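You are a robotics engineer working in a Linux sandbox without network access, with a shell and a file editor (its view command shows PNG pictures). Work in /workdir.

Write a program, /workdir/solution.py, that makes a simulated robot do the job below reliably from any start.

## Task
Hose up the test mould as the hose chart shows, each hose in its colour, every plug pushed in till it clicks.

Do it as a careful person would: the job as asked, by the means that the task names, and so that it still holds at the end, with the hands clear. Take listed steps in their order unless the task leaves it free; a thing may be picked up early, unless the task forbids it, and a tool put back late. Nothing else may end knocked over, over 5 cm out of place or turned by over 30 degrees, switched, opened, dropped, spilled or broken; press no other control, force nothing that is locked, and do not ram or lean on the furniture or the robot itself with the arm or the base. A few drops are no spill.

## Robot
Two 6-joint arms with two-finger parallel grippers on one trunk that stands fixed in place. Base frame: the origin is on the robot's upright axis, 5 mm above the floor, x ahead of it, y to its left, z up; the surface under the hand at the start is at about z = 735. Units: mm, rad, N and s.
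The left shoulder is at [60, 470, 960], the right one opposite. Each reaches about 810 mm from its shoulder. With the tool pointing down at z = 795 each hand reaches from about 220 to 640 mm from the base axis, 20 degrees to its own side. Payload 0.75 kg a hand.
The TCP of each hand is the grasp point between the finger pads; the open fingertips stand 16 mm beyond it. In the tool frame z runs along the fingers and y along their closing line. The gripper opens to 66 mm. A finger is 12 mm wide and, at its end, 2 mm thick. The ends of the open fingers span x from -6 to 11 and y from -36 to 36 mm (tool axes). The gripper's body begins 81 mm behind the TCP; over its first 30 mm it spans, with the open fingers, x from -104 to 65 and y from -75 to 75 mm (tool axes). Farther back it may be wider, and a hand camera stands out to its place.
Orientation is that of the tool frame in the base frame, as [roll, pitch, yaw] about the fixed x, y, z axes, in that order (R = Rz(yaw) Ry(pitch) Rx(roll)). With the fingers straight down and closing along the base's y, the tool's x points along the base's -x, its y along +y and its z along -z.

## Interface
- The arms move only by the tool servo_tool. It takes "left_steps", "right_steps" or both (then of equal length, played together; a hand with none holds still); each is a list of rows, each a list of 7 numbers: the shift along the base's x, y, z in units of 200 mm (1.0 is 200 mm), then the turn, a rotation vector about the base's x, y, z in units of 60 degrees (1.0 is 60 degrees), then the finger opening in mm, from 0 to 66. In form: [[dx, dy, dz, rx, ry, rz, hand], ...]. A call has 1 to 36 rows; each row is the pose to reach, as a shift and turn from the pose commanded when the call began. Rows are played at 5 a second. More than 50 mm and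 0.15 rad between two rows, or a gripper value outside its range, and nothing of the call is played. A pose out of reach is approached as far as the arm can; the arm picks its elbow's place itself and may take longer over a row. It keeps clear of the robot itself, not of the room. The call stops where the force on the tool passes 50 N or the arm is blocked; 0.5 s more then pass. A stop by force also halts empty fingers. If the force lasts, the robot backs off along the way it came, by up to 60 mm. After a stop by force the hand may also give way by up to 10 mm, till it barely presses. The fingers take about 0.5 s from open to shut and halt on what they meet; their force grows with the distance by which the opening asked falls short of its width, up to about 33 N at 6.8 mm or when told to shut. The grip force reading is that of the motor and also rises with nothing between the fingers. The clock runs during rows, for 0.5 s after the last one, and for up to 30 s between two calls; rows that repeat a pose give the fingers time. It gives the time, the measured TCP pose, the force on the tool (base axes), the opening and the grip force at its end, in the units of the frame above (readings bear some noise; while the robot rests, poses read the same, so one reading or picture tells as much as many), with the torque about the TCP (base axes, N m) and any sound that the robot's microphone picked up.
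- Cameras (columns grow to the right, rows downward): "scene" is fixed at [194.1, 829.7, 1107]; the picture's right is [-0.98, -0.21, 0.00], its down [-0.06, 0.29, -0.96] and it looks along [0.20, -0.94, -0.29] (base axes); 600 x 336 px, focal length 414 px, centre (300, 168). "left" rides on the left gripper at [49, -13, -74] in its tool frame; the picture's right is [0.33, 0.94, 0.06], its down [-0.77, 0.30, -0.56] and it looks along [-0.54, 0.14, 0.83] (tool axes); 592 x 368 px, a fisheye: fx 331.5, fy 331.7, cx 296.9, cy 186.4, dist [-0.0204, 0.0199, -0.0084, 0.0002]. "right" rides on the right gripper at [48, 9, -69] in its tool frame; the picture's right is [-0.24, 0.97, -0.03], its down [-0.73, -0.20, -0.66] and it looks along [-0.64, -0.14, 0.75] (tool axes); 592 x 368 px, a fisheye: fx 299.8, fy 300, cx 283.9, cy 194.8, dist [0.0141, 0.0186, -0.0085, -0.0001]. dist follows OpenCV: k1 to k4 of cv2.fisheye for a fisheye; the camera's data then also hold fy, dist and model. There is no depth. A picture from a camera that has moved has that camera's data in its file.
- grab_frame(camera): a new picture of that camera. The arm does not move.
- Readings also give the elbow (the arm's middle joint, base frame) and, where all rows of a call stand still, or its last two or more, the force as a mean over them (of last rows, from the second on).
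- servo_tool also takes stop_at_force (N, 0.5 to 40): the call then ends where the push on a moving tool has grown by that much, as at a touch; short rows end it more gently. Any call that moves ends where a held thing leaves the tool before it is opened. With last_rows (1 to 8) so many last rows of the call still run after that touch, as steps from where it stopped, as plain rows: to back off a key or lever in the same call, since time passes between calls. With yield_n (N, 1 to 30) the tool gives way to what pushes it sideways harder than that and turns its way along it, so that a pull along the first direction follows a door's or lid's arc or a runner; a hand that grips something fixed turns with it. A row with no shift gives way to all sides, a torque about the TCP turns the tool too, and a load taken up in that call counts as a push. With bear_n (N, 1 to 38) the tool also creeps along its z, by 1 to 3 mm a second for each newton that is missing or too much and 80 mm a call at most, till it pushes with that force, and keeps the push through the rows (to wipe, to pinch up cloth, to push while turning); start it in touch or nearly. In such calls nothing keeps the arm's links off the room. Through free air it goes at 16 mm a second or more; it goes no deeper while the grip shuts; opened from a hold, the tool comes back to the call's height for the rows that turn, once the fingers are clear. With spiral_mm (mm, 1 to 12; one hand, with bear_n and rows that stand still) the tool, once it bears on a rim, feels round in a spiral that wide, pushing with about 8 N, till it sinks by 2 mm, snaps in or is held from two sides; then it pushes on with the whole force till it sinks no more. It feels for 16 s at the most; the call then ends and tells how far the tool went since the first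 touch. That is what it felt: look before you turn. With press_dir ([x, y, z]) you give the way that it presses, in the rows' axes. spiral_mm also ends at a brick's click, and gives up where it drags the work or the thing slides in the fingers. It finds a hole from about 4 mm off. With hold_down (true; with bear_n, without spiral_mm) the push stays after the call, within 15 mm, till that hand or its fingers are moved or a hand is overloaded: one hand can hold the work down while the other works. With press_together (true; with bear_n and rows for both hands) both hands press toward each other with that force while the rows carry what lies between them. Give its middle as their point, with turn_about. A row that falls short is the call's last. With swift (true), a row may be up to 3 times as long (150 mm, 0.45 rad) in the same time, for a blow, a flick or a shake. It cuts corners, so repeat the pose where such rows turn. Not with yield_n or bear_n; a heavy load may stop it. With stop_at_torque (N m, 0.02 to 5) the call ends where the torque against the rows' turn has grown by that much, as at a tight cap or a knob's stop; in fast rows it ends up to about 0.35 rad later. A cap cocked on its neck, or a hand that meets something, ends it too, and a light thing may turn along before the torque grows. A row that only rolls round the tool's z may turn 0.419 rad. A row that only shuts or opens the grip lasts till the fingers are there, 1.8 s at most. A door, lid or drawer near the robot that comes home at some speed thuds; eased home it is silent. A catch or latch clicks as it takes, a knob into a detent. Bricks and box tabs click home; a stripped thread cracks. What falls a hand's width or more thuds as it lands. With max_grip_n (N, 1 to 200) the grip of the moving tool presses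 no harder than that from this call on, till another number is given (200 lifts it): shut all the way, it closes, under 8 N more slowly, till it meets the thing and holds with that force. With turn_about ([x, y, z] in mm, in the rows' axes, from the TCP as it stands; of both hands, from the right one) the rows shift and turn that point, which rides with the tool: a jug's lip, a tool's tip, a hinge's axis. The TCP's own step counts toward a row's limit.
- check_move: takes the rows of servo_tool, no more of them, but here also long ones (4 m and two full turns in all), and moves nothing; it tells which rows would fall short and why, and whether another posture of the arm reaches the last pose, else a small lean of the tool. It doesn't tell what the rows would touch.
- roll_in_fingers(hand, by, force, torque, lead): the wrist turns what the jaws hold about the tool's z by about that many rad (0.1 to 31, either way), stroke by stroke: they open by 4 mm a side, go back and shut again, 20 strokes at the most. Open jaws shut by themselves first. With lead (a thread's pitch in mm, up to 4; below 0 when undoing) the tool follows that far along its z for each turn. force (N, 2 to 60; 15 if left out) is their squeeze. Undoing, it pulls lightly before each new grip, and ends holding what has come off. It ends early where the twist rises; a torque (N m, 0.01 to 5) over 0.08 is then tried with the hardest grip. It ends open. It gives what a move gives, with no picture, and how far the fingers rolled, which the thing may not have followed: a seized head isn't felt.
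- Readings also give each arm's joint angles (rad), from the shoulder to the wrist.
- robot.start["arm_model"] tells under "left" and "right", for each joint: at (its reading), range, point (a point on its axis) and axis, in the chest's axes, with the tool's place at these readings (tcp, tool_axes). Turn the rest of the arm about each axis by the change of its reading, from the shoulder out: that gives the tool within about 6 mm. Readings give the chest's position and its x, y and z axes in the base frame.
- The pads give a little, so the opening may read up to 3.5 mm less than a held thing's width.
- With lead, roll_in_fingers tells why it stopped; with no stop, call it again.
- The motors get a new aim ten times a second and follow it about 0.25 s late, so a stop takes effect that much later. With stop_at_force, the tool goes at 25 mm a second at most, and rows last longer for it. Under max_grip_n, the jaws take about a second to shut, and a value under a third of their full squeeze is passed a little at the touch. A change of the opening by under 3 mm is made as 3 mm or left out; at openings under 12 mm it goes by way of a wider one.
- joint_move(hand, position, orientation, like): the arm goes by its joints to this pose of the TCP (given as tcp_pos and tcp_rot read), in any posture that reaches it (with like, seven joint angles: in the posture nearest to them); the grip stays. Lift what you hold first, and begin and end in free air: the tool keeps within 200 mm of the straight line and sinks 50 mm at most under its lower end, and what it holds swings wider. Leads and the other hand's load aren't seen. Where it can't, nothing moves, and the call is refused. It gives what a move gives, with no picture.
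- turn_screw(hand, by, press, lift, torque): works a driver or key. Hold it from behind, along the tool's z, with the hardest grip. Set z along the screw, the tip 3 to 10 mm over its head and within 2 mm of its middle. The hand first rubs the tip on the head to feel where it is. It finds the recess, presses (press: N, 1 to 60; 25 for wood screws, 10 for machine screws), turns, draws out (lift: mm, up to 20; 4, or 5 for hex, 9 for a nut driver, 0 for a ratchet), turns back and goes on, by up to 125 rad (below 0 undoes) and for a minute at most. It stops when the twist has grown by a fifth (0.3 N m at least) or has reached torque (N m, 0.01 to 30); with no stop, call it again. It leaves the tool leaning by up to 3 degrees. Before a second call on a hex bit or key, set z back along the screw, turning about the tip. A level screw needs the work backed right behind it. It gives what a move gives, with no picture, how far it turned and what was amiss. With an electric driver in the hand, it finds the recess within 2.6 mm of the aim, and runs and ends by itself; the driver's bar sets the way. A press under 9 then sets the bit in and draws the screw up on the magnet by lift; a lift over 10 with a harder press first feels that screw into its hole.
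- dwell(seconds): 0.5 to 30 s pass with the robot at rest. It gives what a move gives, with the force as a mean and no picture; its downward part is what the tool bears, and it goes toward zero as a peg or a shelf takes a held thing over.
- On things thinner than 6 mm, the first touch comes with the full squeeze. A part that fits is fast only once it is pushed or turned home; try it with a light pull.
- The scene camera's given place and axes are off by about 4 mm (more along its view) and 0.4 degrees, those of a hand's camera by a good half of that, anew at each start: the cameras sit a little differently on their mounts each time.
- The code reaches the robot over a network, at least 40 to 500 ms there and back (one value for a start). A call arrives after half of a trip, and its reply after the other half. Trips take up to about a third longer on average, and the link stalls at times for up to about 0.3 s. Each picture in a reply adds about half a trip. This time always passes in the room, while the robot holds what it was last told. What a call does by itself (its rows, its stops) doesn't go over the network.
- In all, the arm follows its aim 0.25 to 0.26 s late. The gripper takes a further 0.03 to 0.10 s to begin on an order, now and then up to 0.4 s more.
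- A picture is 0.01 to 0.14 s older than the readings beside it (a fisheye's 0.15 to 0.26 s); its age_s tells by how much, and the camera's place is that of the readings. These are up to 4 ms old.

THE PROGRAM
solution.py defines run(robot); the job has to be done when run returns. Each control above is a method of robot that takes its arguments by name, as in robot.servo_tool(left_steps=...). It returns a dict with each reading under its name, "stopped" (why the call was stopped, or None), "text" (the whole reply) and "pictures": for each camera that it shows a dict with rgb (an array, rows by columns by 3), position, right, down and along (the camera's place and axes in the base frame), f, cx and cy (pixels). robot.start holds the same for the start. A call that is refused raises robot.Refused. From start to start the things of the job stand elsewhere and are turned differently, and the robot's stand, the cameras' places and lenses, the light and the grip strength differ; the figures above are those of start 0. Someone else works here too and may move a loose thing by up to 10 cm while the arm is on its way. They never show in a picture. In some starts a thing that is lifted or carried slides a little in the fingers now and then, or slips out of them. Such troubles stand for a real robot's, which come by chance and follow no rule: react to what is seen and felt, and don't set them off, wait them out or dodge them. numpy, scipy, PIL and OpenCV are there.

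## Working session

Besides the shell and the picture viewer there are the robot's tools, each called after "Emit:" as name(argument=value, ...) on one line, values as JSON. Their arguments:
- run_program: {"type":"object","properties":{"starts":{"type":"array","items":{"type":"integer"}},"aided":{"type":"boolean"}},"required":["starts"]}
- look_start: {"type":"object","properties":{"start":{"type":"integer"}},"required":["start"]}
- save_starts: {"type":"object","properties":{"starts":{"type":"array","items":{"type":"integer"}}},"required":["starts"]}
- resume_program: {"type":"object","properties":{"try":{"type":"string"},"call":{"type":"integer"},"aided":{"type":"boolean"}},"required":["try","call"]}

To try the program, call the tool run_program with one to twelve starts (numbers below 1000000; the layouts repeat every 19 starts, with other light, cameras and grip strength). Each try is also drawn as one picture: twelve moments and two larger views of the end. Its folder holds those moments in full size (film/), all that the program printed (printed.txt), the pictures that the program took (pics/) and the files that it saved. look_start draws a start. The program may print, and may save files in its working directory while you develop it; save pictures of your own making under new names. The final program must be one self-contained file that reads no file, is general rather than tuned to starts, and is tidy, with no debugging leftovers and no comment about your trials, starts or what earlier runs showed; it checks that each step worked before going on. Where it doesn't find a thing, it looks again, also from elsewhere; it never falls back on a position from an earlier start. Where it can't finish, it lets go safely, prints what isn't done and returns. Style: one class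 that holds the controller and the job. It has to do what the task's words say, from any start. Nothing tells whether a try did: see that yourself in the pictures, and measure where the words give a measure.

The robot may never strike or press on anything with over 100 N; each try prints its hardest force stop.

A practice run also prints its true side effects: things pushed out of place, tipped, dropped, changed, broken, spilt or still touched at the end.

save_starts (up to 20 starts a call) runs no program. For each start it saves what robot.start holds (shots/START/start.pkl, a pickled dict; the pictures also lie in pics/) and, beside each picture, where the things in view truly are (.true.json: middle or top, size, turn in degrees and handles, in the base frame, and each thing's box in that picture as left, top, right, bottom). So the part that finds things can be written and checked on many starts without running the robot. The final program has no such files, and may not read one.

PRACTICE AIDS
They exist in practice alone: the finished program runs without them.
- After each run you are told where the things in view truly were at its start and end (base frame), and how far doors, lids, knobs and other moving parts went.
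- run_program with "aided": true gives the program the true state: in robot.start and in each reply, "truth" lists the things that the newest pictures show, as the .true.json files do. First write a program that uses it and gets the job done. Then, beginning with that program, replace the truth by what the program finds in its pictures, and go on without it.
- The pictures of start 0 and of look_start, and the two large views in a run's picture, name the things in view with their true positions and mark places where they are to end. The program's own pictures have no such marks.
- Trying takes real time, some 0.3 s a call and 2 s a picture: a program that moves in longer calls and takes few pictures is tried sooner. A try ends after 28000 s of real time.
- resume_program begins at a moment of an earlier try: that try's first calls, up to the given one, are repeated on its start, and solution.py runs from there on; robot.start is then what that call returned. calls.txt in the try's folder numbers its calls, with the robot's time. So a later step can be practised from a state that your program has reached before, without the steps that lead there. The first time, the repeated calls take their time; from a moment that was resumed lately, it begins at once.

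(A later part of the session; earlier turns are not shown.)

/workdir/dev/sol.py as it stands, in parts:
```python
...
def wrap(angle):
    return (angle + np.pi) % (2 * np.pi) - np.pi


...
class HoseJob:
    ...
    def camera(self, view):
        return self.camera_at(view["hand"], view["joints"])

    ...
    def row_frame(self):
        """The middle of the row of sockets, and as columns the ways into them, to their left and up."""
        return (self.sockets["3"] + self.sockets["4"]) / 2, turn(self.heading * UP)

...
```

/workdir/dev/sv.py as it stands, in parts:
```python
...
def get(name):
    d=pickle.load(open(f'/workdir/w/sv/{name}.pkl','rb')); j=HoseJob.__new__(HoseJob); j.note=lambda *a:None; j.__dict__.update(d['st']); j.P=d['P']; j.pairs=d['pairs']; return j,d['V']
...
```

```bash
cd /workdir && cat src/65_hoses.py src/70_plan.py src/80_handle.py src/90_job.py
```

```text
    # ---------------------------------------------------------------- hoses

    def map_hoses(self, views):
        """How much each colour looks like the middle of a hose, in a stack of layers over the table."""
        self.origin = np.array([*AREA[0], self.table + 4])
        x, y = np.mgrid[AREA[0][0]:AREA[1][0]:CELL[0], AREA[0][1]:AREA[1][1]:CELL[1]]
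        layers = []
        for z in self.origin[2] + CELL[2] * np.arange(9):
            shares = self.colour_map(views, np.dstack([x, y, np.full_like(x, z)]))
            layers.append(cv2.GaussianBlur(shares, (0, 0), 1.3) * ramp(cv2.GaussianBlur(shares, (0, 0), 7), 0.95, 0.7))
        self.hoses = np.stack(layers, 2)

    def hose_at(self, points):
        """The three colours' shares at points."""
        at = np.moveaxis((points - self.origin) / CELL, -1, 0)
        return np.stack([ndimage.map_coordinates(self.hoses[..., c], at, order=1, mode="nearest") for c in range(3)], -1)

    def trace(self, plug, ends):
        """Follow the hose from a plug by a beam search; gives the least cost and that course to each end."""
        bends, rises = (a.ravel() for a in np.meshgrid([0, 0.06, -0.06, 0.13, -0.13, 0.25, -0.25, 0.45, -0.45], [0, 2, -2]))
        courses = (plug.place - 14 * plug.axis)[None, None]
        headings, costs = np.array([plug.heading + np.pi]), np.zeros(1)
        found = {end: (np.inf, None) for end in ends}
        for length in np.arange(5, 1.12 * HOSE_LENGTH, 5):
            headings = headings[:, None] + bends
            places = courses[:, -1:] + np.sqrt(25 - rises ** 2)[:, None] * level(headings) + np.outer(rises, UP)
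            shares, height = self.hose_at(places), places[..., 2] - self.origin[2]
            seen = np.maximum(shares[..., plug.colour], 0.6 * shares.max(-1))
            costs = costs[:, None] + (1 - seen) ** 2 + 5 * bends ** 2 + 0.02 * abs(rises) + 0.001 * height + (height < -2)
            order = np.argsort(costs, axis=None)
            cells = np.dstack([places / [3, 3, 6], headings / 0.12]).reshape(-1, 4).round()[order] @ [1, 1e3, 1e6, 1e9]
            keep = np.unravel_index(order[np.sort(np.unique(cells, return_index=True)[1])[:700]], costs.shape)
            courses = np.concatenate([courses[keep[0]], places[keep][:, None]], 1)
            headings, costs = headings[keep], costs[keep]
            for end in ends:
                gap = np.linalg.norm((courses[:, -1] - end.place + 17 * end.axis) * [1, 1, 0.5], axis=1)
                total = costs + (gap / 6) ** 2 + 5 * wrap(headings - end.heading) ** 2 + ((length - HOSE_LENGTH) / 10) ** 2
                if total.min() < found[end][0]:
                    found[end] = total.min(), courses[total.argmin()]
        return found

    def seated(self, socket):
        colour = next(COLOURS.index(name) for link, name in CHART.items() if socket in link)
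        place = self.sockets[socket] - NUT_END * self.scale * level(self.heading)
        return Plug(colour, place, self.heading, score=1.0, socket=socket)

    def pair_up(self, plugs, count):
        """The likeliest hoses, as many as count at the most, that join plugs of one colour."""
        joins = {}
        for plug in plugs:
            for end, (cost, course) in self.trace(plug, [other for other in plugs if other is not plug]).items():
                hose = Hose((plug, end), course, cost + 4 * (2 - plug.score - end.score))
                rival = joins.get(frozenset(hose.ends))
                if hose.cost < (rival.cost if rival else WORST_HOSE):
                    joins[frozenset(hose.ends)] = hose

        def total(hoses):
            shared = sum(np.sum(cKDTree(a.course[:, :2]).query(b.course[:, :2])[0] < 3) + 1e3 * len(set(a.ends) & set(b.ends))
                         for a, b in itertools.combinations(hoses, 2))
            return sum(hose.cost - WORST_HOSE for hose in hoses) + 0.2 * shared

        choices = sorted((c for n in range(count + 1) for c in itertools.combinations(joins.values(), n)), key=total)
        self.note('pairs', [round(total(c), 1) for c in choices[:3]], [(round(h.cost, 1), *[(e.socket, e.place.round(), round(np.degrees(e.heading)), round(e.score, 2)) for e in h.ends]) for h in choices[0]])  #D
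        return list(choices[0])

    def find_hoses(self, views):
        self.map_hoses(views)
        loose = self.find_plugs(views, *AREA)
        hoses = []
        for colour, name in enumerate(COLOURS):
            count = list(CHART.values()).count(name)
            seated = [plug for plug in map(self.seated, self.filled) if plug.colour == colour]
            if len(seated) < 2 * count:
                hoses += self.pair_up((seated + [p for p in loose if p.colour == colour])[:2 * count + 2], count)
        return hoses

    # ---------------------------------------------------------------- planning

    def hand_clearance(self, pos, axes, opening):
        """The least distance between the solids and the gripper at a pose."""
        points = [[x, side * (opening / 2 + y), z] for side in (-1, 1) for z, back, front, thick in np.linspace(*FINGER_SHAPE, 9)
                  for x in (back, front) for y in (0, thick / 2, thick)]
        points += [[x, y, -81] for x in (-104, -20, 65) for y in (-75, 0, 75)]
        return self.clearance(pos[..., None, :] + np.array(points) @ np.swapaxes(axes, -1, -2)).min(-1)

    def strain(self, hand, pos, axes, opening):
        """Near zero for an easy pose, 10 or more for one that can't be taken."""
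        room = self.room(hand, pos, axes)
        return 1.5 * ramp(room, 0.3, 0.05) + 20 * ramp(room, 0.05, -0.03) + 20 * ramp(self.hand_clearance(pos, axes, opening), 5, -1)

    def gaps(self, plug, radius):
        """How far from the axis the right and the left finger can come down, and how crowded the spot is."""
        offs = radius + np.arange(2.0, 16.0)
        across = np.multiply.outer(np.outer([-1, 1], offs), level(plug.heading + np.pi / 2))
        points = plug.place - 2 * UP + across[:, :, None] + np.outer([-9, -2, 5], plug.axis)
        taken = (self.hose_at(points).sum(-1).max(-1) > 0.55) & (offs > radius + 3)
        edge = np.where(taken.any(1), offs[taken.argmax(1)], np.inf)
        return np.clip(edge - 5, radius + 1.5, radius + 7), ramp(edge - radius, 10, 4).sum()

    def insertion(self, hand, socket, tip, pitch):
        """The least strained pose that has the tip, given in the tool frame, at the socket's face."""
        rolls = np.radians(np.arange(-50, 51, 5))
        axes = tool_axes(np.full_like(rolls, self.heading), np.full_like(rolls, pitch), rolls)
        pos = self.sockets[socket] - axes @ tip
        strain = np.maximum(self.strain(hand, pos + 14 * level(self.heading), axes, 26),
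                            self.strain(hand, pos - 30 * level(self.heading) + 30 * UP, axes, 26)) + 2.5 * rolls ** 2
        best = strain.argmin()
        return pos[best], axes[best], strain[best]

    def grasp_strain(self, hand, plug, pitch):
        axes = tool_axes(plug.heading, pitch)
        pos = plug.place - axes @ HOLD
        return self.strain(hand, pos + np.outer([0, 25, 50], self.way_out(axes)), np.array(3 * [axes]), 28).max()

    @staticmethod
    def way_out(axes):
        return unit(UP - axes[:, 2])

    def crowding(self, places):
        """How much hose there is round places on the table, from 0 to 1."""
        lying = cv2.GaussianBlur(ramp(self.hoses[:, :, :4].sum(-1).max(-1), 0.3, 0.7), (0, 0), 7)
        return ndimage.map_coordinates(lying, ((places - self.origin) / CELL).T[:2], order=1, mode="nearest")

    def free_spot(self, hand, held, axes, socket):
        """The tool pose, turned from these axes about the upright, that lays the held plug handy for its socket."""
        lying = held.moved(np.zeros(3), axes)
        back, left, swing = np.array(list(itertools.product((70, 90, 110, 130), range(-80, 81, 20), (-0.5, 0, 0.5)))).T
        spots = self.sockets[socket] + np.column_stack([-back, left, 0 * left]) @ self.row_frame()[1].T
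        spots[:, 2] = self.table + PLUG_RADIUS
        swings = turn(np.outer(self.heading + swing - lying.heading, UP))
        pos, axes = spots - swings @ lying.place, swings @ axes
        shade = [max((self.shade(other, spot) for other in self.filled), default=0) for spot in spots]
        cost = self.strain(hand, pos, axes, 30) + 8 * self.crowding(spots) + shade + abs(swing) + (back + abs(left)) / 150
        return pos[cost.argmin()], axes[cost.argmin()]

    def hose_hold(self, step):
        """The hand, the piece of hose (as a plug) and the tool axes by which a plug is best moved."""
        course = step.hose.course[::1 if step.plug is step.hose.ends[0] else -1]
        choices = []
        for n, flip, hand, pitch in itertools.product(range(3, 30, 2), (0, np.pi), HANDS, (0.0, 0.4)):
            x, y, _ = course[n - 2] - course[n + 2]
            hold = replace(step.plug, place=course[n], heading=np.arctan2(y, x) + flip, tilt=0.0)
            axes = tool_axes(hold.heading, pitch)
            turned = turn((self.heading - step.plug.heading) * UP) @ axes
            goal = self.sockets[step.socket] - (100 + 5 * n) * level(self.heading)
            cost = self.grasp_strain(hand, hold, pitch) + 0.1 * self.strain(hand, goal, turned, 30)
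            choices.append((cost + 10 * self.crowding(course[n:n + 1])[0] + n / 10 + pitch, hand, hold, axes))
        return min(choices, key=lambda choice: choice[0])[1:]

    def targets(self, hose, hoses):
        """The sockets for a hose's two ends: hoses keep their order from left to right, and so do ends."""
        left = level(self.heading + np.pi / 2)
        links = [link for link, name in CHART.items() if name == COLOURS[hose.ends[0].colour]]
        for n, end in enumerate(hose.ends):
            if end.socket:
                link = next(link for link in links if end.socket in link)
                return link if link[n] == end.socket else link[::-1]
        links = [link for link in links if not self.filled & set(link)]
        rivals = [h for h in hoses if h.ends[0].colour == hose.ends[0].colour and not any(end.socket for end in h.ends)]
        rivals.sort(key=lambda h: -(h.ends[0].place + h.ends[1].place) @ left)
        if not links:
            return ""
        link = links[min(rivals.index(hose), len(links) - 1)]
        swept = np.cross(hose.course - hose.course[0], np.roll(hose.course, -1, 0) - hose.course[0])[:, 2].sum()
        return link if swept > 0 else link[::-1]

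    def shade(self, socket, place):
        """How much a hose from the socket would be in the way of picking a plug up at a place, from 0 to 1."""
        ahead, left, _ = (place - self.sockets[socket]) @ self.row_frame()[1]
        return ramp(abs(left), 55, 25) * np.interp(-ahead, [90, 150, 240], [1, 0.4, 0])

    def plan(self, hoses):
        """The best way to put each loose plug in, the one to begin with first."""
        loose = [end for hose in hoses for end in hose.ends if not end.socket]
        tip = lambda pitch: HOLD + (NIPPLE_END * self.scale + 2) * np.array([-np.cos(pitch), 0, np.sin(pitch)])
        steps = []
        for hose in hoses:
            for plug, socket in zip(hose.ends, self.targets(hose, hoses)):
                if plug.socket or socket in self.filled:
                    continue
                strain, hand, pitch = min(
                    (self.grasp_strain(hand, plug, pitch) + self.insertion(hand, socket, tip(pitch), pitch)[2]
                     + 6 * (pitch - 0.3) ** 2, hand, pitch) for hand in HANDS for pitch in np.radians(np.arange(5, 46, 5)))
                shades = sum(self.shade(socket, other.place) for other in loose if other is not plug)
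                shaded = max(self.shade(other, plug.place) for other in set(SOCKETS) - self.filled)
                crowd = self.gaps(plug, PLUG_RADIUS * self.scale)[1]
                rank = 2.5 * (strain > 10) + 3 * shades - shaded + crowd + self.failures[socket] - 0.7 * any(end.socket for end in hose.ends)
                steps.append(Step(hose, plug, socket, hand, pitch, strain, rank))
        self.note('plan', [(s.socket, s.hand[0], round(np.degrees(s.pitch)), round(s.strain, 1), round(s.rank, 1)) for s in steps])  #D
        return sorted(steps, key=lambda step: step.rank)

    # ---------------------------------------------------------------- handling

    def above(self, pos):
        """Over a position, high enough to pass the hoses that are plugged in."""
        return pos + UP * max(self.table + 100 - pos[2], 0)

    def rise(self, hand):
        pos, axes = self.pose(hand)
        pos = pos + 50 * self.way_out(axes)
        self.move(hand, (pos, axes), (self.above(pos), axes), step=16)

    def let_go(self, hand):
        self.stay(hand, 2, 30)
        self.rise(hand)

    def holds_plug(self, hand):
        return 15 < self.width(hand) / self.scale < 20

    def sight_plug(self, hand, plug, pitch):
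        """The plug as it is seen from right above it, or None if it has gone."""
        axes = tool_axes(plug.heading, pitch)
        pos = plug.place - axes @ HOLD + 60 * self.way_out(axes)
        self.move(hand, (self.above(pos), axes), (pos, axes), opening=34, rest=5)
        self.note('VIEW hover')  #D
        seen = self.fit_plug(replace(plug, score=1.0), [self.look(hand)])
        self.note('sight', (seen.place - plug.place).round(1), np.degrees([seen.heading - plug.heading, seen.tilt]).round(), round(seen.place[2] - self.table, 1), round(seen.score, 2))  #D
        return seen if seen.score > 0.3 else None

    def grip(self, hand, place, axes, opening, on_table):
        """Come down round a place and shut the fingers, their tips on the table if it lies there."""
        pos = place - axes @ HOLD
        near = pos + 26 * self.way_out(axes)
        self.move(hand, (near, axes), step=16, opening=opening, rest=3)
        self.trim(hand, near, axes)
        self.move(hand, (pos, axes), (pos - (5 if on_table else 1) * UP, axes), step=5, rest=2, stop_at_force=12)
        self.note('down', (self.pose(hand)[0] - pos).round(1), self.force(hand), round(opening, 1), on_table)  #D
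        self.stay(hand, 3, 0)

    def take(self, hand, plug, pitch):
        """Grip the plug's sleeve; gives how it lies in the tool frame, or None if it isn't held."""
        radius = PLUG_RADIUS * self.scale
        on_table = plug.place[2] < self.table + radius + 5 and abs(plug.tilt) < 0.12
        if on_table:
            plug = replace(plug, place=np.r_[plug.place[:2], self.table + radius], tilt=0.0)
        (right, left), _ = self.gaps(plug, radius)
        axes = tool_axes(plug.heading, pitch + plug.tilt)
        self.grip(hand, plug.place - 2 * plug.axis + (left - right) / 2 * axes[:, 1], axes, left + right, on_table)
        pos, axes = self.pose(hand)
        held = replace(plug.moved(-pos @ axes, axes.T), heading=np.pi)
        self.note('grip', self.width(hand), round(self.scale, 3), held.place.round(1), np.degrees(held.tilt).round(1))  #D
        held.place = HOLD + held.axis * ((held.place - HOLD) @ held.axis)
        return held if self.holds_plug(hand) else None

    def tip(self, plug):
        return plug.place + NIPPLE_END * self.scale * plug.axis

    def inspect(self, hand, held):
        """How the plug lies in the tool frame now, or None if it isn't properly held."""
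        if not self.holds_plug(hand):
            return None
        self.note('VIEW way', held.place.round(2).tolist(), round(held.tilt, 4), held.colour)  #D
        view = self.look(hand)
        pose = self.pose_at(hand, view["joints"])
        check = self.compare_plug(held.moved(*pose), view, held=True)
        x, miss = descend(lambda x: np.r_[check(held.nudged(x).moved(*pose)), x * [0.5, 3, 0.5, 3, 0.5]], 5, 20)
        slid = np.linalg.norm(self.tip(held.nudged(x)) - self.tip(held)) > 4 or abs(x[4]) > 2.5
        self.note('inspect', self.width(hand), x.round(1), (np.array([held.axis, [0, 1, 0], np.cross(held.axis, [0, 1, 0])]) @ (self.tip(held.nudged(x)) - self.tip(held))).round(1), np.mean(miss ** 2).round(3), slid)  #D
        if np.mean(miss ** 2) > 0.1 or abs(x[3]) > 3:
            return None
        return held.nudged(x if slid else 0.3 * x)

    def bore_offset(self, hand, socket):
        """How far the hand's camera sees the socket's bore from where it is mapped."""
        steps = 0.25 * np.array([UP, level(self.heading + np.pi / 2)])
        offsets = (np.moveaxis(np.indices((129, 129)), 0, -1) - 64) @ steps
        self.note('VIEW bore', socket)  #D
        likeness, _ = self.bore_likeness(self.look(hand), self.sockets[socket] + offsets, 0.25)
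        self.note('bore', offsets.reshape(-1, 3)[likeness.argmax()].round(1), likeness.max().round(2))  #D
        return offsets.reshape(-1, 3)[likeness.argmax()] * (likeness.max() > 0.65)

    def push(self, hand, tip, pos, axes):
        """Feel for the socket that the tip meets at this pose and press the plug home; tells whether it clicked.

        The arm is far softer sideways than lengthwise, so each joint is led by what it yields to the force."""
        frame = self.row_frame()[1]
        ahead, aim = frame[:, 0], pos + axes @ tip

        def gone():
            at, at_axes = self.pose(hand)
            return (at + at_axes @ tip - aim) @ frame

        for depth in (-16, -9, -4, 0, 2, 4):
            self.move(hand, (pos + depth * ahead, axes), step=4, rest=3)
            self.note('  step', depth, gone().round(1), (self.force(hand) @ frame).round())  #D
            if depth > -9 and gone()[0] < depth - 1.3:
                break
        slack, clicked = self.slack[hand], False
        for force in PUSH_FORCES:
            depth, *aside = gone()
            if clicked or np.hypot(*aside) > 6 or depth > 22 or (force > 12 and depth < 2):
                break
            self.lean(hand, self.joints_for(hand, pos + frame @ gone() + ahead, axes) + slack + self.give(hand, tip, force * ahead))
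            self.note('  lean', force, gone().round(1), np.degrees(rotvec(self.pose(hand)[1] @ axes.T) @ frame).round(1), (self.force(hand) @ frame).round(), self.width(hand))  #D
            clicked = "snap" in self.reply["text"]
        self.note('pushed', clicked, force, gone().round(1))  #D
        self.lean(hand, self.joints_for(hand, pos + frame @ gone(), axes))
        self.note('VIEW pushed'); self.look(hand)  #D
        return clicked

    def plug_in(self, hand, held, socket):
        """Carry the held plug to the socket and push it in; tells whether it clicked."""
        ahead, left, _ = self.row_frame()[1].T
        for aside, up in AIMS:
            pos, axes, _ = self.insertion(hand, socket, self.tip(held), held.tilt)
            self.move(hand, (self.above(pos - 50 * ahead + 26 * SIDE[hand] * left), axes), step=20, rest=4)
            held = self.inspect(hand, held)
            if not held:
                break
            pos, axes, strain = self.insertion(hand, socket, self.tip(held), held.tilt)
            if strain > 15:
                break
            self.move(hand, (pos - 42 * ahead, axes), (pos - 28 * ahead, axes), step=16, rest=4)
            pos = pos + self.bore_offset(hand, socket) + aside * left + up * UP
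            if self.holds_plug(hand) and self.push(hand, self.tip(held), pos, axes):
                return True
            self.move(hand, (self.pose(hand)[0] - 35 * ahead, axes), step=6)
        return False

    def put_down(self, hand, held, axes, socket):
        """Lay the held plug, which is level with the tool at these axes, on a free spot near its socket."""
        pos, axes = self.free_spot(hand, held, axes, socket)
        self.note('put down', pos.round())  #D
        at, at_axes = self.pose(hand)
        self.move(hand, (self.above(at), at_axes), (self.above(pos), axes), (pos + 30 * UP, axes), step=16)
        self.move(hand, (pos, axes), step=5, stop_at_force=12)

    def connect(self, step):
        """Put one plug into its socket; tells whether it clicked."""
        hand, clicked = step.hand, False
        self.note('STEP', step.socket, hand, round(np.degrees(step.pitch)), step.plug.place.round(), round(np.degrees(step.plug.heading)))  #D
        plug = self.sight_plug(hand, step.plug, step.pitch)
        held = plug and self.take(hand, plug, step.pitch)
        if held:
            self.note('VIEW grip', held.place.round(2).tolist(), round(held.tilt, 4), held.colour); self.look(hand)  #D
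            self.rise(hand)
            clicked = self.plug_in(hand, held, step.socket)
            if not clicked and self.width(hand) > 3:
                self.put_down(hand, held, tool_axes(0.0, held.tilt), step.socket)
        self.let_go(hand)
        return clicked

    def shift(self, step):
        """Move a plug that can't be taken where it lies, by its hose."""
        hand, hold, axes = self.hose_hold(step)
        self.note('SHIFT', step.socket, hand, step.plug.place.round(), hold.place.round())  #D
        (right, left), _ = self.gaps(hold, HOSE_RADIUS)
        place = np.r_[hold.place[:2], self.table + PLUG_RADIUS] + (left - right) / 2 * axes[:, 1]
        self.move(hand, (self.above(place + 60 * self.way_out(axes)), axes), opening=34)
        self.grip(hand, place, axes, left + right, True)
        self.note('hose grip', self.width(hand))  #D
        if 3 < self.width(hand) < 12:
            pos, axes = self.pose(hand)
            self.rise(hand)
            self.put_down(hand, step.plug.moved(-pos @ axes, axes.T), axes, step.socket)
        self.let_go(hand)
        return hand

    # ---------------------------------------------------------------- the job

    def station(self, hand, y, heading):
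        target = np.array([370, SIDE[hand] * y, self.table])
        return self.viewpoint(hand, target, 370, *np.radians([SIDE[hand] * heading, -25]))[0]

    def withdraw(self, hand):
        self.move(hand, self.station(hand, *STATIONS[-1]), opening=66)

    def survey(self, first="left"):
        """Pictures of the whole table from above; both hands end out of the way."""
        views = []
        for hand in sorted(HANDS, key=lambda hand: hand != first):
            for station in STATIONS:
                self.move(hand, self.station(hand, *station), opening=66, rest=5)
                views.append(self.look(hand))
        return views

    def view_row(self, hand, middle, heading):
        side, left = SIDE[hand], level(heading + np.pi / 2)
        views = [self.look_at(hand, middle + side * along * left, distance, *np.radians([side * swing, pitch, side * roll]) + [heading, 0, 0])
                 for along, distance, swing, pitch, roll in ROW_VIEWS]
        views += [self.look_at(hand, np.array([400, side * y, self.table]), 260, *np.radians([-20 * side, -15])) for y in (380, 190, 0)]
        self.withdraw(hand)
        return views

    def find_row(self):
        """Calibrate the arms and find the sockets; tells whether that worked."""
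        for hand in HANDS:
            self.withdraw(hand)
        views = self.survey()
        for hand in HANDS:
            own = [view for view in views if view["hand"] == hand]
            self.learn_fingers(hand, own)
            self.learn_table_colour(hand, own)
        row = self.find_blocks(views)
        for hand in HANDS:
            views += self.view_row(hand, *row)
            own = [view for view in views if view["hand"] == hand]
            self.learn_fingers(hand, own)
            self.learn_seat(hand, own)
        counts = self.calibrate(views)
        self.note('cal', counts)  #D
        return self.find_sockets(views, *self.find_blocks(views))

    def run(self):
        hand = "left"
        if self.find_row():
            for _ in range(20):
                self.keep()  #D
                steps = self.plan(self.find_hoses(self.survey(hand)))
                if not steps:
                    break
                step = steps[0]
                hand = step.hand
                if step.strain > 10 or self.failures[step.socket] % 3 == 2:
                    hand = self.shift(step)
                elif self.connect(step):
                    self.filled.add(step.socket)
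                self.failures[step.socket] += 1
        print("filled", "".join(sorted(self.filled)))
```

```bash
cd /workdir && cat dev/t29.py dev/sv.py dev/t31.py dev/devtail.py dev/build.py dev/lg.py dev/off.py
```

```text
from t27 import *
def outline(D=(3.65,10.7,8.1,20.8,9.2,33.3,3.7)):
    P=[]
    def side(a,b,r,n,k):
        for x in np.linspace(a,b,n):
            for s in(-1,1): P.append([x,s*r,0,0,s,0,k])
    def arc(x,r,angles,k,way):
        for t in np.radians(angles): P.append([x,r*np.sin(t),r*np.cos(t),way*.7*abs(np.cos(t)),np.sin(t),.7*np.cos(t),k])
    side(-26,-20,D[0],3,0); side(-9,8,D[2],7,0); side(13,19,D[4],2,1)
    arc(-D[1],D[2],[*range(95,146,10),*range(215,266,10)],0,-1); arc(D[1],D[2],range(-65,66,10),2,1); arc(D[5],D[6],range(-60,61,24),1,1)
    for y in np.linspace(-7.5,7.5,8):
        if abs(y)>3: P.append([D[3],y,min(.87*D[4],1.73*(D[4]-abs(y))),.5,.7*np.sign(y)*(abs(y)>4.6),.5,1])
    return np.array(P)
O=outline()
def score(j,view,img,place,axis,gap,O=O):
    cam=j.camera(view)[0]; e=unit(np.cross(cam-place,axis)); B=np.stack([axis,e,np.cross(axis,e)],1)
    a,b=(j.sample(view,img,place[:,None]+(j.scale*O[:,:3]+g*O[:,3:6])@B) for g in(-gap,gap))
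    c=np.linalg.norm(a[...,:3]-b[...,:3],axis=-1)
    own=np.where(O[:,6]==1,.5+.5*a[...,4],a[...,3])
    return (own*np.tanh(c/K)).mean(1)
K=5.
def search(j,view,plug,pose,spread,prior=.002,N=1200,O=O):
    rgb=np.sqrt(cv2.GaussianBlur(view['rgb'].astype(np.float32),(0,0),.8)); img=np.dstack([rgb,j.colours(view)[...,[plug.colour,1]]]).astype(np.float32)
    rng=np.random.default_rng(0); X=rng.normal(size=(4*N,5))*spread
    for gap in np.geomspace(1.5,.35,9):
        axis=level(plug.heading+X[:,3]/20)*np.cos(plug.tilt+X[:,4:]/20)+UP*np.sin(plug.tilt+X[:,4:]/20)
        sc=score(j,view,img,pose[0]+(plug.place+X[:,:3])@pose[1].T,axis@pose[1].T,gap,O)-prior*((X/spread)**2).sum(1)
        best=X[np.argsort(-sc)[:40]]
        X=best[rng.integers(40,size=N)]+.6*(best[rng.integers(40,size=N)]-best[rng.integers(40,size=N)])+.1*gap*rng.normal(size=(N,5))
    return best.mean(0),sc.max()
if __name__=='__main__':
    R=[];I=[]; rng=np.random.default_rng(1); t0=time.time()
    for s in [s for s in S if s['tag']==sys.argv[1]]:
        j.__dict__.update(s['st']); v=s['v']; h=s['held']; e0=err(j,s,h)
        if abs(e0[3])>8 or abs(e0[4])>20: continue
        h=h.nudged(rng.normal(size=5)*[3,0,3,0,2]*float(sys.argv[2]))
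        pose=j.pose_at(v['hand'],v['joints']); x1,m1=search(j,v,h,pose,np.array([4,1,4,.7,3])); x2,m2,check,pose=stage2(j,v,h,x1,n=2)
        R.append(np.r_[h.colour,e0,err(j,s,h.nudged(x1)),err(j,s,h.nudged(x2)),m1,m2])
        j.draw_plug=lambda p,pl,r:draw(j,p,pl,r,E2,D0); I.append(crop(j,v,h.nudged(x1).moved(*pose),size=150,zoom=1.6)); del j.draw_plug
        for k in('colours','hue','unhidden'): v.pop(k,None)
    R=np.array(R); np.set_printoptions(precision=1); print((time.time()-t0)/len(R))
    for c in range(3):
        r=R[R[:,0]==c,6:16]; print(c,len(r),'med',np.median(r,0),'sd',1.48*np.median(abs(r-np.median(r,0)),0),'\n   90',np.percentile(abs(r),90,0))
    np.set_printoptions(precision=2); print(np.percentile(R[:,16],[5,25,50,75]))
    o=np.argsort(-abs(R[:,8]))[:16]; print(R[o][:,[8,10,16]].T); cv2.imwrite('w/a.png',mont([I[k] for k in o],8))
"""survey samples: collect (python3 sv.py RUN...) -> w/sv/RUN_n.pkl ; load with get(name)"""
from off import *
KEYS=('chain','mount','seat','errors','free','ground','sockets','heading','filled','table','scale','failures')
def get(name):
    d=pickle.load(open(f'/workdir/w/sv/{name}.pkl','rb')); j=HoseJob.__new__(HoseJob); j.note=lambda *a:None; j.__dict__.update(d['st']); j.P=d['P']; j.pairs=d['pairs']; return j,d['V']
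def truth(j,V,g):
    P=[];pairs=[]
    for v in V:
        T=[t for t in v['truth'] or [] if 'hose' in t['name'] and 'chart' not in t['name']]; Q=iter(trueplugs(j,v,g)); cur=None
        for t in T:
            if 'plug' not in t['name']: cur=[]; continue
            p=next(Q); k=next((k for k,q in enumerate(P) if np.linalg.norm(p.place-q.place)<6),None)
            if k is None: P.append(p); k=len(P)-1
            if cur is not None:
                cur.append(k)
                if len(cur)==2 and cur not in pairs: pairs.append(list(cur))
    for p in P: p.socket=next((s for s in SOCKETS if np.linalg.norm(j.seated(s).place-p.place)<14),'')
    return P,pairs
def top(j,V,lo,hi,z=9,res=1.):
    x,y=np.mgrid[hi[0]:lo[0]:-res,hi[1]:lo[1]:-res]; G=np.dstack([x,y,np.full_like(x,j.table+z)]); tot=0;W=1e-6
    for v in V:
        s=j.camera(v)[0]-G; w=((300*s[...,2]/(s**2).sum(-1))**12*j.sample(v,j.past_fingers(v),G))[...,None]; tot=tot+w*j.sample(v,v['rgb'],G); W=W+w
    return (tot/W).astype(np.uint8)[...,::-1].copy(),lambda p:(int((hi[1]-p[1])/res),int((hi[0]-p[0])/res))
if __name__=='__main__':
    os.makedirs('w/sv',exist_ok=True)
    for run in sys.argv[1:]:
        if run.isdigit():
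            j,V=load(int(run),2); W=V[:3]+V[13:16]; P,pairs=truth(j,V,0)
            pickle.dump(dict(st={k:j.__dict__[k] for k in KEYS},V=W,P=P,pairs=pairs),open(f'w/sv/000_start{run}_0.pkl','wb')); continue
        j=full(run); g=gauge(j); tagged={v['n'] for _,_,v,_ in j.tags}
        for n,st in j.S:
            j.__dict__.update(st); W=list(itertools.takewhile(lambda v:v['n'] not in tagged,[j.V[m] for m in sorted(j.V) if m>n]))[:6]; P,pairs=truth(j,W,g)
            if len(W)==6: pickle.dump(dict(st={k:st[k] for k in KEYS},V=W,P=P,pairs=pairs),open(f'w/sv/{run}_{n}.pkl','wb'))
"""draw surveys: t31.py name..."""
from sv import *
I=[]
for name in sys.argv[1:]:
    j,V=get(name); j.note=lambda *a:print('  ',*a) if a[0]=='pairs' and os.environ.get('V') else 0; H=j.find_hoses(V); m=j.row_frame()[0]; im,px=top(j,V,m[:2]-[370,520],m[:2]+[70,520],res=1.1)
    for h in H:
        for p in h.course: cv2.circle(im,px(p),1,(255,255,255) if p[2]<j.table+18 else (0,0,0),-1)
        for e in h.ends: cv2.circle(im,px(e.place),4,(255,255,255))
    for p in j.P:
        if not p.socket: cv2.circle(im,px(p.place),22,(255,0,255))
    cv2.putText(im,name,(5,430),0,.6,(255,255,255)); I.append(im)
cv2.imwrite('w/a.png',mont(I,2))
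    def note(self, *a):
        with open('log.txt', 'a') as f:
            print('[%d %.0f]' % (getattr(self.robot, 'n', 0), self.reply.get('time', 0)), *a, file=f)

    def keep(self):
        d = {k: v for k, v in self.__dict__.items() if k not in ('robot', 'reply', 'hoses', 'cal', 'votes', 'note', 'find_row')}
        with open('state.pkl', 'ab') as f: _pickle.dump((self.robot.n, d), f)


import pickle as _pickle, time as _time
np.set_printoptions(precision=2, suppress=True, linewidth=200, legacy='1.25')


class Spy:
    def __init__(s, robot):
        s.r = robot; s.start = robot.start; s.Refused = robot.Refused; s.n = 0; s.truth = robot.start.get('truth')
        s.f = open('calls.pkl', 'wb'); _pickle.dump(('start', {}, robot.start), s.f)

    def __getattr__(s, name):
        def call(**kw):
            d = getattr(s.r, name)(**kw); s.n += 1
            if 'truth' in d: s.truth = d['truth']
            _pickle.dump((name, kw, d), s.f); s.f.flush()
            ex = [l for l in d['text'].split('\n') if not l.startswith(('left_', 'right_', 'time', 'chest', 'taken')) and 'allow a turn' not in l]
            if ex:
                with open('log.txt', 'a') as f: print('[%d]   >>' % s.n, ex, file=f)
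            return d
        return call


def _stream(p):
    f = open(p, 'rb')
    while True:
        try: yield _pickle.load(f)
        except EOFError: return


def run(robot):
    spy = Spy(robot)
    if 'RESUME' in globals():
        name, n = RESUME
        for k, (call, kw, d) in zip(range(n + 1), _stream(f'/workdir/runs/{name}/calls.pkl')):
            if k == 0:
                spy.start = d; job = HoseJob(spy); spy.f.seek(0); spy.f.truncate(); _pickle.dump(('start', {}, d), spy.f)
            if call == 'servo_tool':
                job.reply = d
                for h in HANDS:
                    if h + '_steps' in kw: job.opening[h] = kw[h + '_steps'][-1][6]
        for k, d in _stream(f'/workdir/runs/{name}/state.pkl'):
            if k <= n: job.__dict__.update({a: b for a, b in d.items() if a != 'opening'})
        job.find_row = lambda: True
    else:
        job = HoseJob(spy)
    (experiment if 'experiment' in globals() else HoseJob.run)(job)
import sys,glob,re
mode=sys.argv[1] if len(sys.argv)>1 else 'dev'
src=''.join(open(f).read() for f in sorted(glob.glob('/workdir/src/*.py')))
dev=src+open('/workdir/dev/devtail.py').read()
open('/workdir/dev/sol.py','w').write(dev)
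if mode=='final':
    out=''.join(l for l in src.splitlines(True) if not l.rstrip().endswith('#D')).rstrip()+'\n\n\ndef run(robot):\n    HoseJob(robot).run()\n'
elif mode=='dev':
    out=dev+(open(sys.argv[2]).read() if len(sys.argv)>2 else '')
if mode!='lib': open('/workdir/solution.py','w').write(out)
"""lg.py RUN [-v]: one line per step; steps that click at the first push are shown short unless -v"""
import sys,re,glob
full='-v' in sys.argv
for run in [r for a in sys.argv[1:] if a[0]!='-' for r in sorted(glob.glob(f'/workdir/runs/{a}'+('' if '_' in a else '_*')))]:
    S=[[]]
    for l in open(run+'/log.txt'):
        m=re.match(r'\[(\d+)[ \d]*\] +(\S+) ?(.*)',l)
        if not m: continue
        n,k,t=m.groups(); t=re.sub(r'\[ +','[',re.sub(r'\.(?=[ \]])','',re.sub(' +',' ',t))).replace(' ]',']')
        if k in('STEP','SHIFT','AGAIN','END','UNPLUG'): S.append([f'{n} {k if k!="STEP" else ""} {t}'.replace('left','L').replace('right','R')])
        elif k=='>>':
            for a,b in (('passed its limit','!50N'),('out of reach','!REACH'),('blocked','!blk'),('thud','!THUD'),('leaves','!LEFT'),('left the','!LEFT'),('slip','!SLIP')):
                if a in t: S[-1].append(b+n)
        elif k in('sight','down','grip','pushed','put','hose','lost','side'): S[-1].append(k+' '+t)
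        elif k=='inspect': S[-1].append('in '+t.split(']',1)[1].strip()+' t'+t.split(']')[0].split()[-1])
    print('==',run.split('/')[-1]); short=[]
    for s in S:
        t=' | '.join(s)
        if not full and t.count('pushed')==1 and 'pushed True' in t and not re.search('!(?!blk)|lost',t): short.append(':'.join(s[0].split()[:2])+'/'+re.search(r'pushed True (\d+)',t)[1]); continue
        if short: print('  ok',*short); short=[]
        if t: print(t)
    if short: print('  ok',*short)
import os; os.environ["OMP_NUM_THREADS"]=os.environ["OPENBLAS_NUM_THREADS"]="1"
import sys,pickle,glob,os,time; sys.path.insert(0,'/workdir/dev')
from sol import *
from mont import mont
def stream(p):
    f=open(p,'rb'); L=[]
    while True:
        try: L.append(pickle.load(f))
        except EOFError: return L
class Rep:
    n=0
def load(run,cal=False):
    if isinstance(run,int): run=os.path.basename(glob.glob(f'/workdir/runs/00[56]_start{run}')[0])
    L=stream(f'/workdir/runs/{run}/calls.pkl'); R=Rep(); R.start=L[0][2]; j=HoseJob(R); j.note=lambda *a:None; V=[]; T={}
    for n,(name,kw,d) in enumerate(L):
        for t in d.get('truth',[]): T[t['name'],tuple(np.round(np.array(t['centre'])/1.).astype(int))]=t
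        if name=='grab_frame' and kw['camera']!='scene':
            R.grab_frame=lambda camera:d; V.append(j.look(kw['camera'])); V[-1]['n']=n; V[-1]['truth']=d.get('truth')
        elif name=='servo_tool': j.reply=d
    U=[]
    for t in T.values():
        if not any(u['name']==t['name'] and np.linalg.norm(np.subtract(u['centre'],t['centre']))<6 for u in U): U.append(t)
    j.T=U; j.L=L
    if cal:
        j.errors,j.free,j.seat,Q=pickle.load(open(f'/workdir/w/cal_{run}.pkl','rb'))
        for v,q in zip(V,Q): v['read']=v['joints']; v['joints']=q
        for h in HANDS: j.learn_table_colour(h,[v for v in V if v['hand']==h][:3])
        if os.path.exists(f'/workdir/w/row_{run}.pkl') and cal>1: j.sockets,j.heading,_=pickle.load(open(f'/workdir/w/row_{run}.pkl','rb')); j.scale=np.linalg.norm(j.sockets['1']-j.sockets['2'])/52.6; j.table=j.sockets['3'][2]-47.5*j.scale
    j.runname=run
    return j,V
def show(e): return np.r_[np.degrees(e[:6]),e[6:9],np.degrees(e[9:12]),e[12:]].round(1)
import re,ast
def full(run):
    """job with the run's state, views by call number, tagged views"""
    j,V=load(run); j.S=stream(f'/workdir/runs/{run}/state.pkl'); j.__dict__.update(j.S[0][1]); j.V={v['n']:v for v in V}; j.tags=[]; sock=None
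    for l in open(f'/workdir/runs/{run}/log.txt'):
        m=re.match(r'\[(\d+) \d+\] (STEP|VIEW) (\w*) ?(.*)',l)
        if m and m[2]=='STEP': sock=m[3]
        elif m and int(m[1])+1 in j.V: j.tags.append((m[3],sock,j.V[int(m[1])+1],m[4]))
    return j
def at(j,n): j.__dict__.update([d for k,d in j.S if k<=n][-1])
def heldof(txt):
    m=re.match(r'(\[.*\]) (\S+) (\d)',txt); return Plug(int(m[3]),np.array(ast.literal_eval(m[1])),np.pi,float(m[2]))
def trueplugs(j,v,gauge=0):
    P=[]
    for t in v['truth'] or []:
        if 'plug' in t['name']:
            p=Plug(COLOURS.index(t['name'].split()[0]),np.array(t['centre'])+gauge,np.radians(t['yaw']+90),np.radians(t['tilt']-90)); p.place=p.place-11.7*j.scale*p.axis; P.append(p)
    return P
def gauge(j):
    """map minus truth, from the seated plugs"""
    D=[]; F=j.S[-1][1]['filled']
    for v in list(j.V.values())[-12:]:
        for p in trueplugs(j,v):
            D+=[j.seated(s).place-p.place for s in F if np.linalg.norm(j.seated(s).place-p.place)<16]
    return np.mean(D,0)
```

```bash
cd /workdir && python3 dev/build.py lib && time python3 dev/t31.py 014_start0_335 014_start0_539 014_start5_694 014_start8_349 014_start8_690 014_start13_422 000_start13_0 000_start7_0
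```

```text
real	0m57.671s
user	0m56.601s
sys	0m0.988s
```

View /workdir/w/a.png

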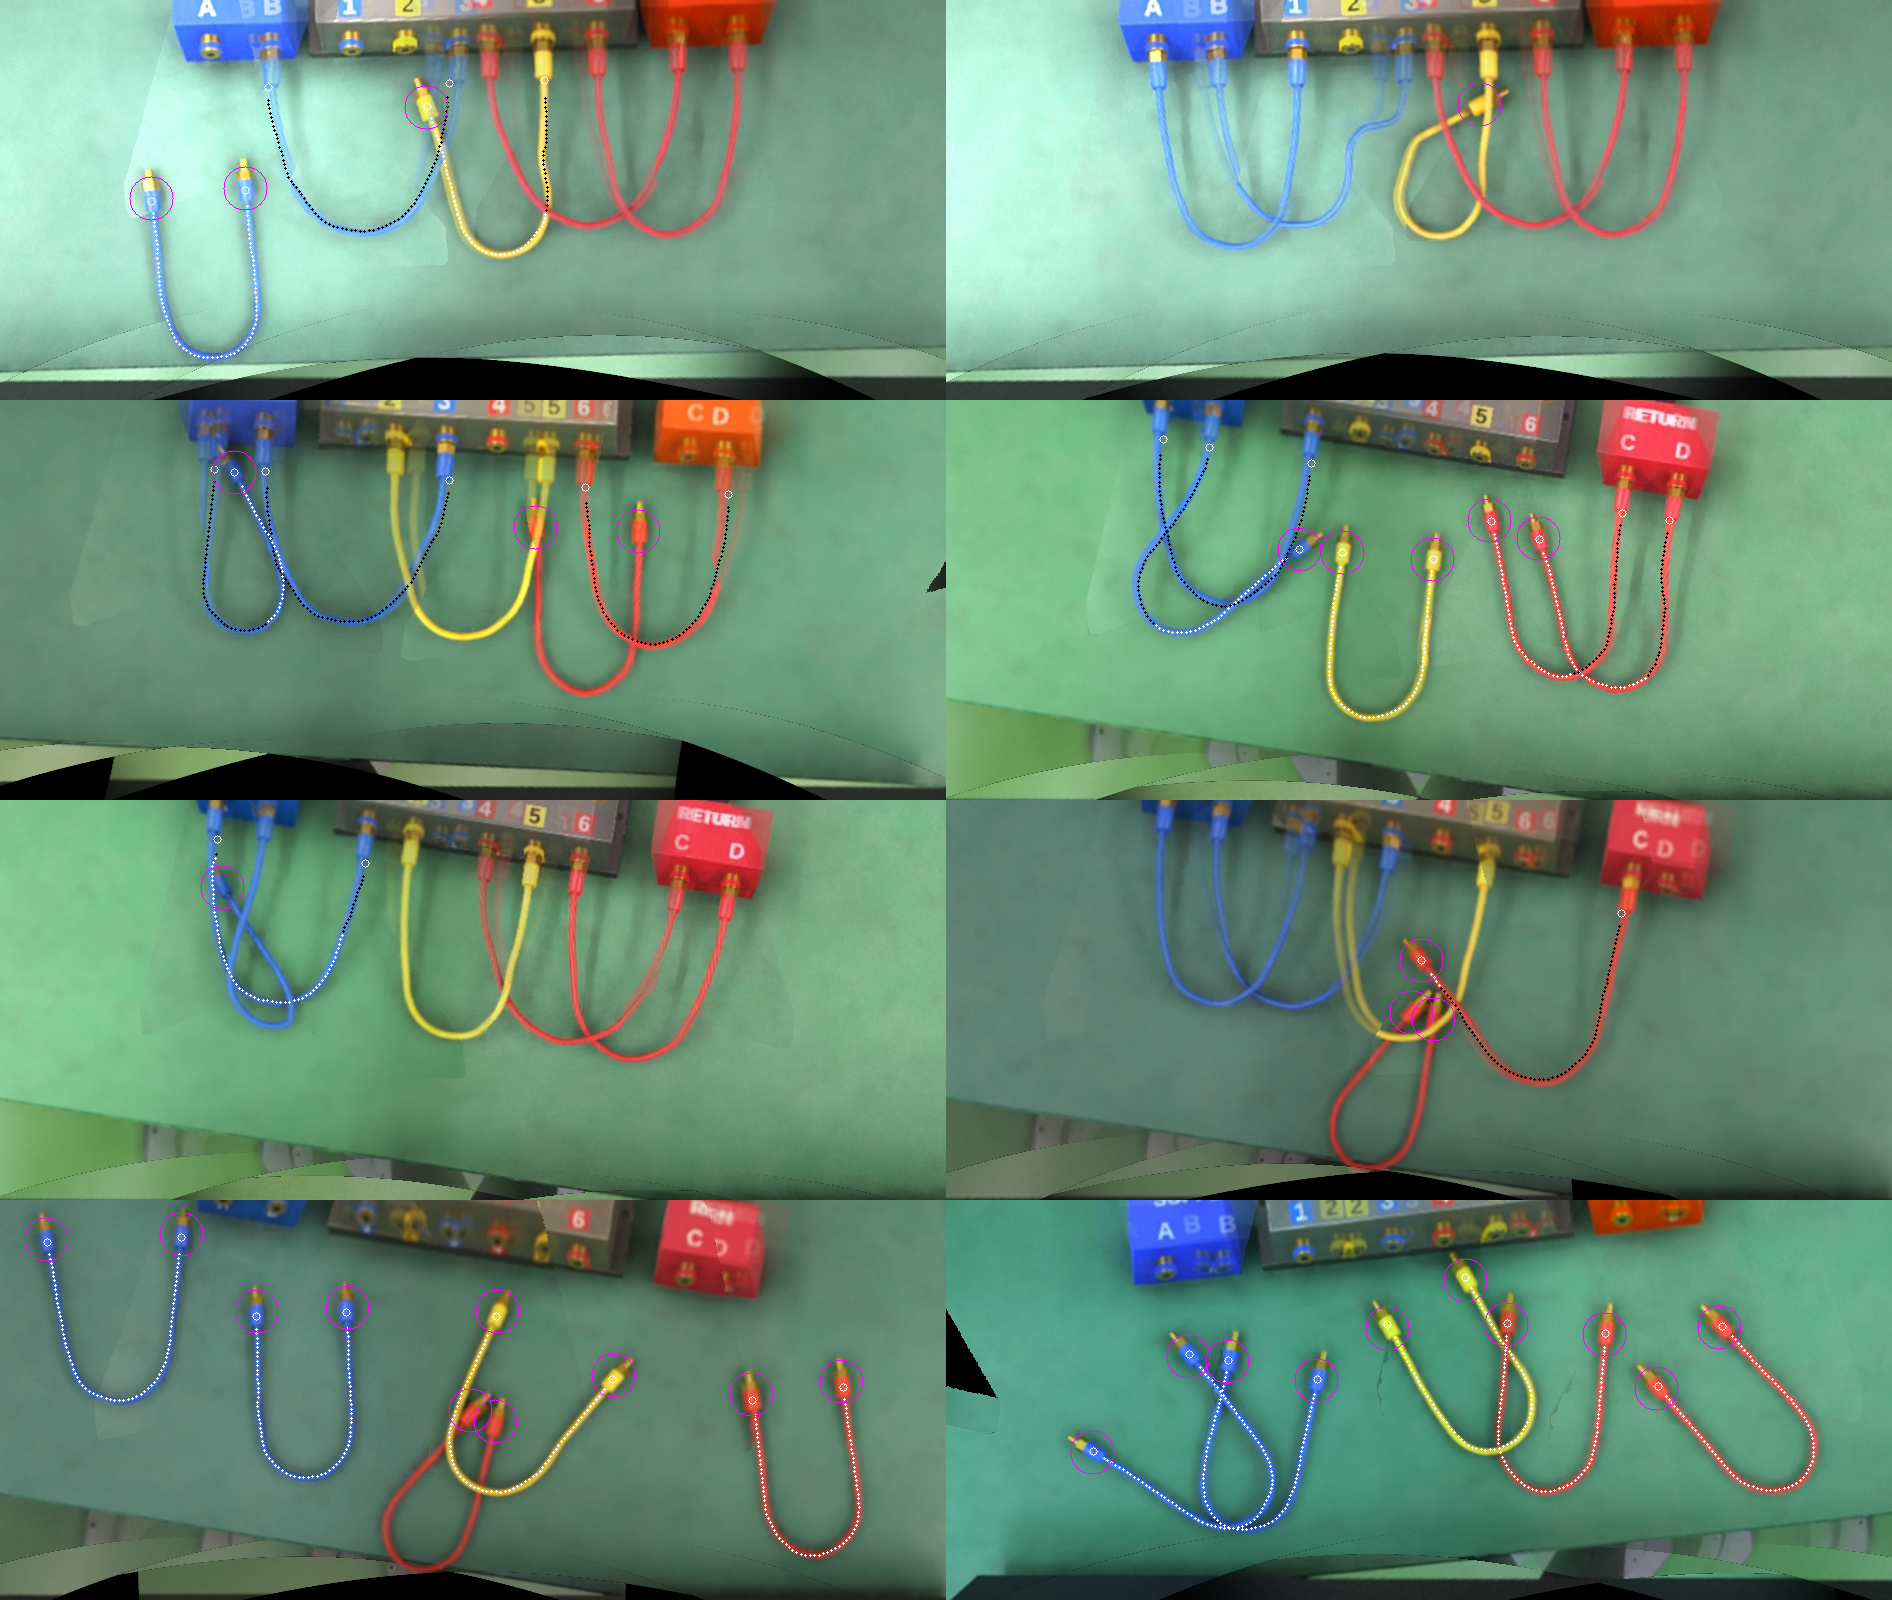

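```bash
cd /workdir
cat > dev/t33.py <<'E'
from sv import *
names=sorted(os.path.basename(p)[:-4] for p in glob.glob('w/sv/*.pkl'))
R=[]
for n in names:
    j,V=get(n); m,F=j.row_frame()
    for p in j.P:
        if not p.socket and not n.startswith('000'): R.append([p.place[2]-j.table,np.degrees(p.tilt),np.degrees(wrap(p.heading-j.heading)),((p.place-m)@F)[0]])
        if not p.socket and p.place[2]-j.table>20 and not n.startswith('000'): print(n,np.round(R[-1]))
R=np.array(R); print(len(R)); print(np.percentile(R,[0,1,5,50,95,99,100],0))
print([j.camera(v)[0].round() for v in V],j.table)
print(Counter(n[:3] for n in names))
E
python3 dev/t33.py; tail -3 runs/014_start14/log.txt
```

```text
008_start0_678 [  25.   -3.    7. -112.]
008_start0_747 [ 45.   7.  42. -62.]
634
[[   7.63  -23.    -82.9  -221.05]
 [   7.63  -15.67  -63.13 -220.84]
 [   7.63   -5.    -44.13 -166.99]
 [   8.6     0.      6.05  -80.5 ]
 [  14.07    0.     43.6    -5.01]
 [  19.79    1.     53.76   33.66]
 [  45.42    7.     69.05   39.99]]
[array([ 343.,   87., 1112.]), array([ 339.,  224., 1103.]), array([ 341.,  412., 1101.]), array([ 344., -108., 1097.]), array([ 336., -242., 1109.]), array([ 336., -430., 1106.])] 735.5618817874665
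Counter({'014': 65, '008': 46, '000': 19})
[502]   >> ['stops so far: 15']
[504]   >> ['stops so far: 15']
[505 898] plan []
```

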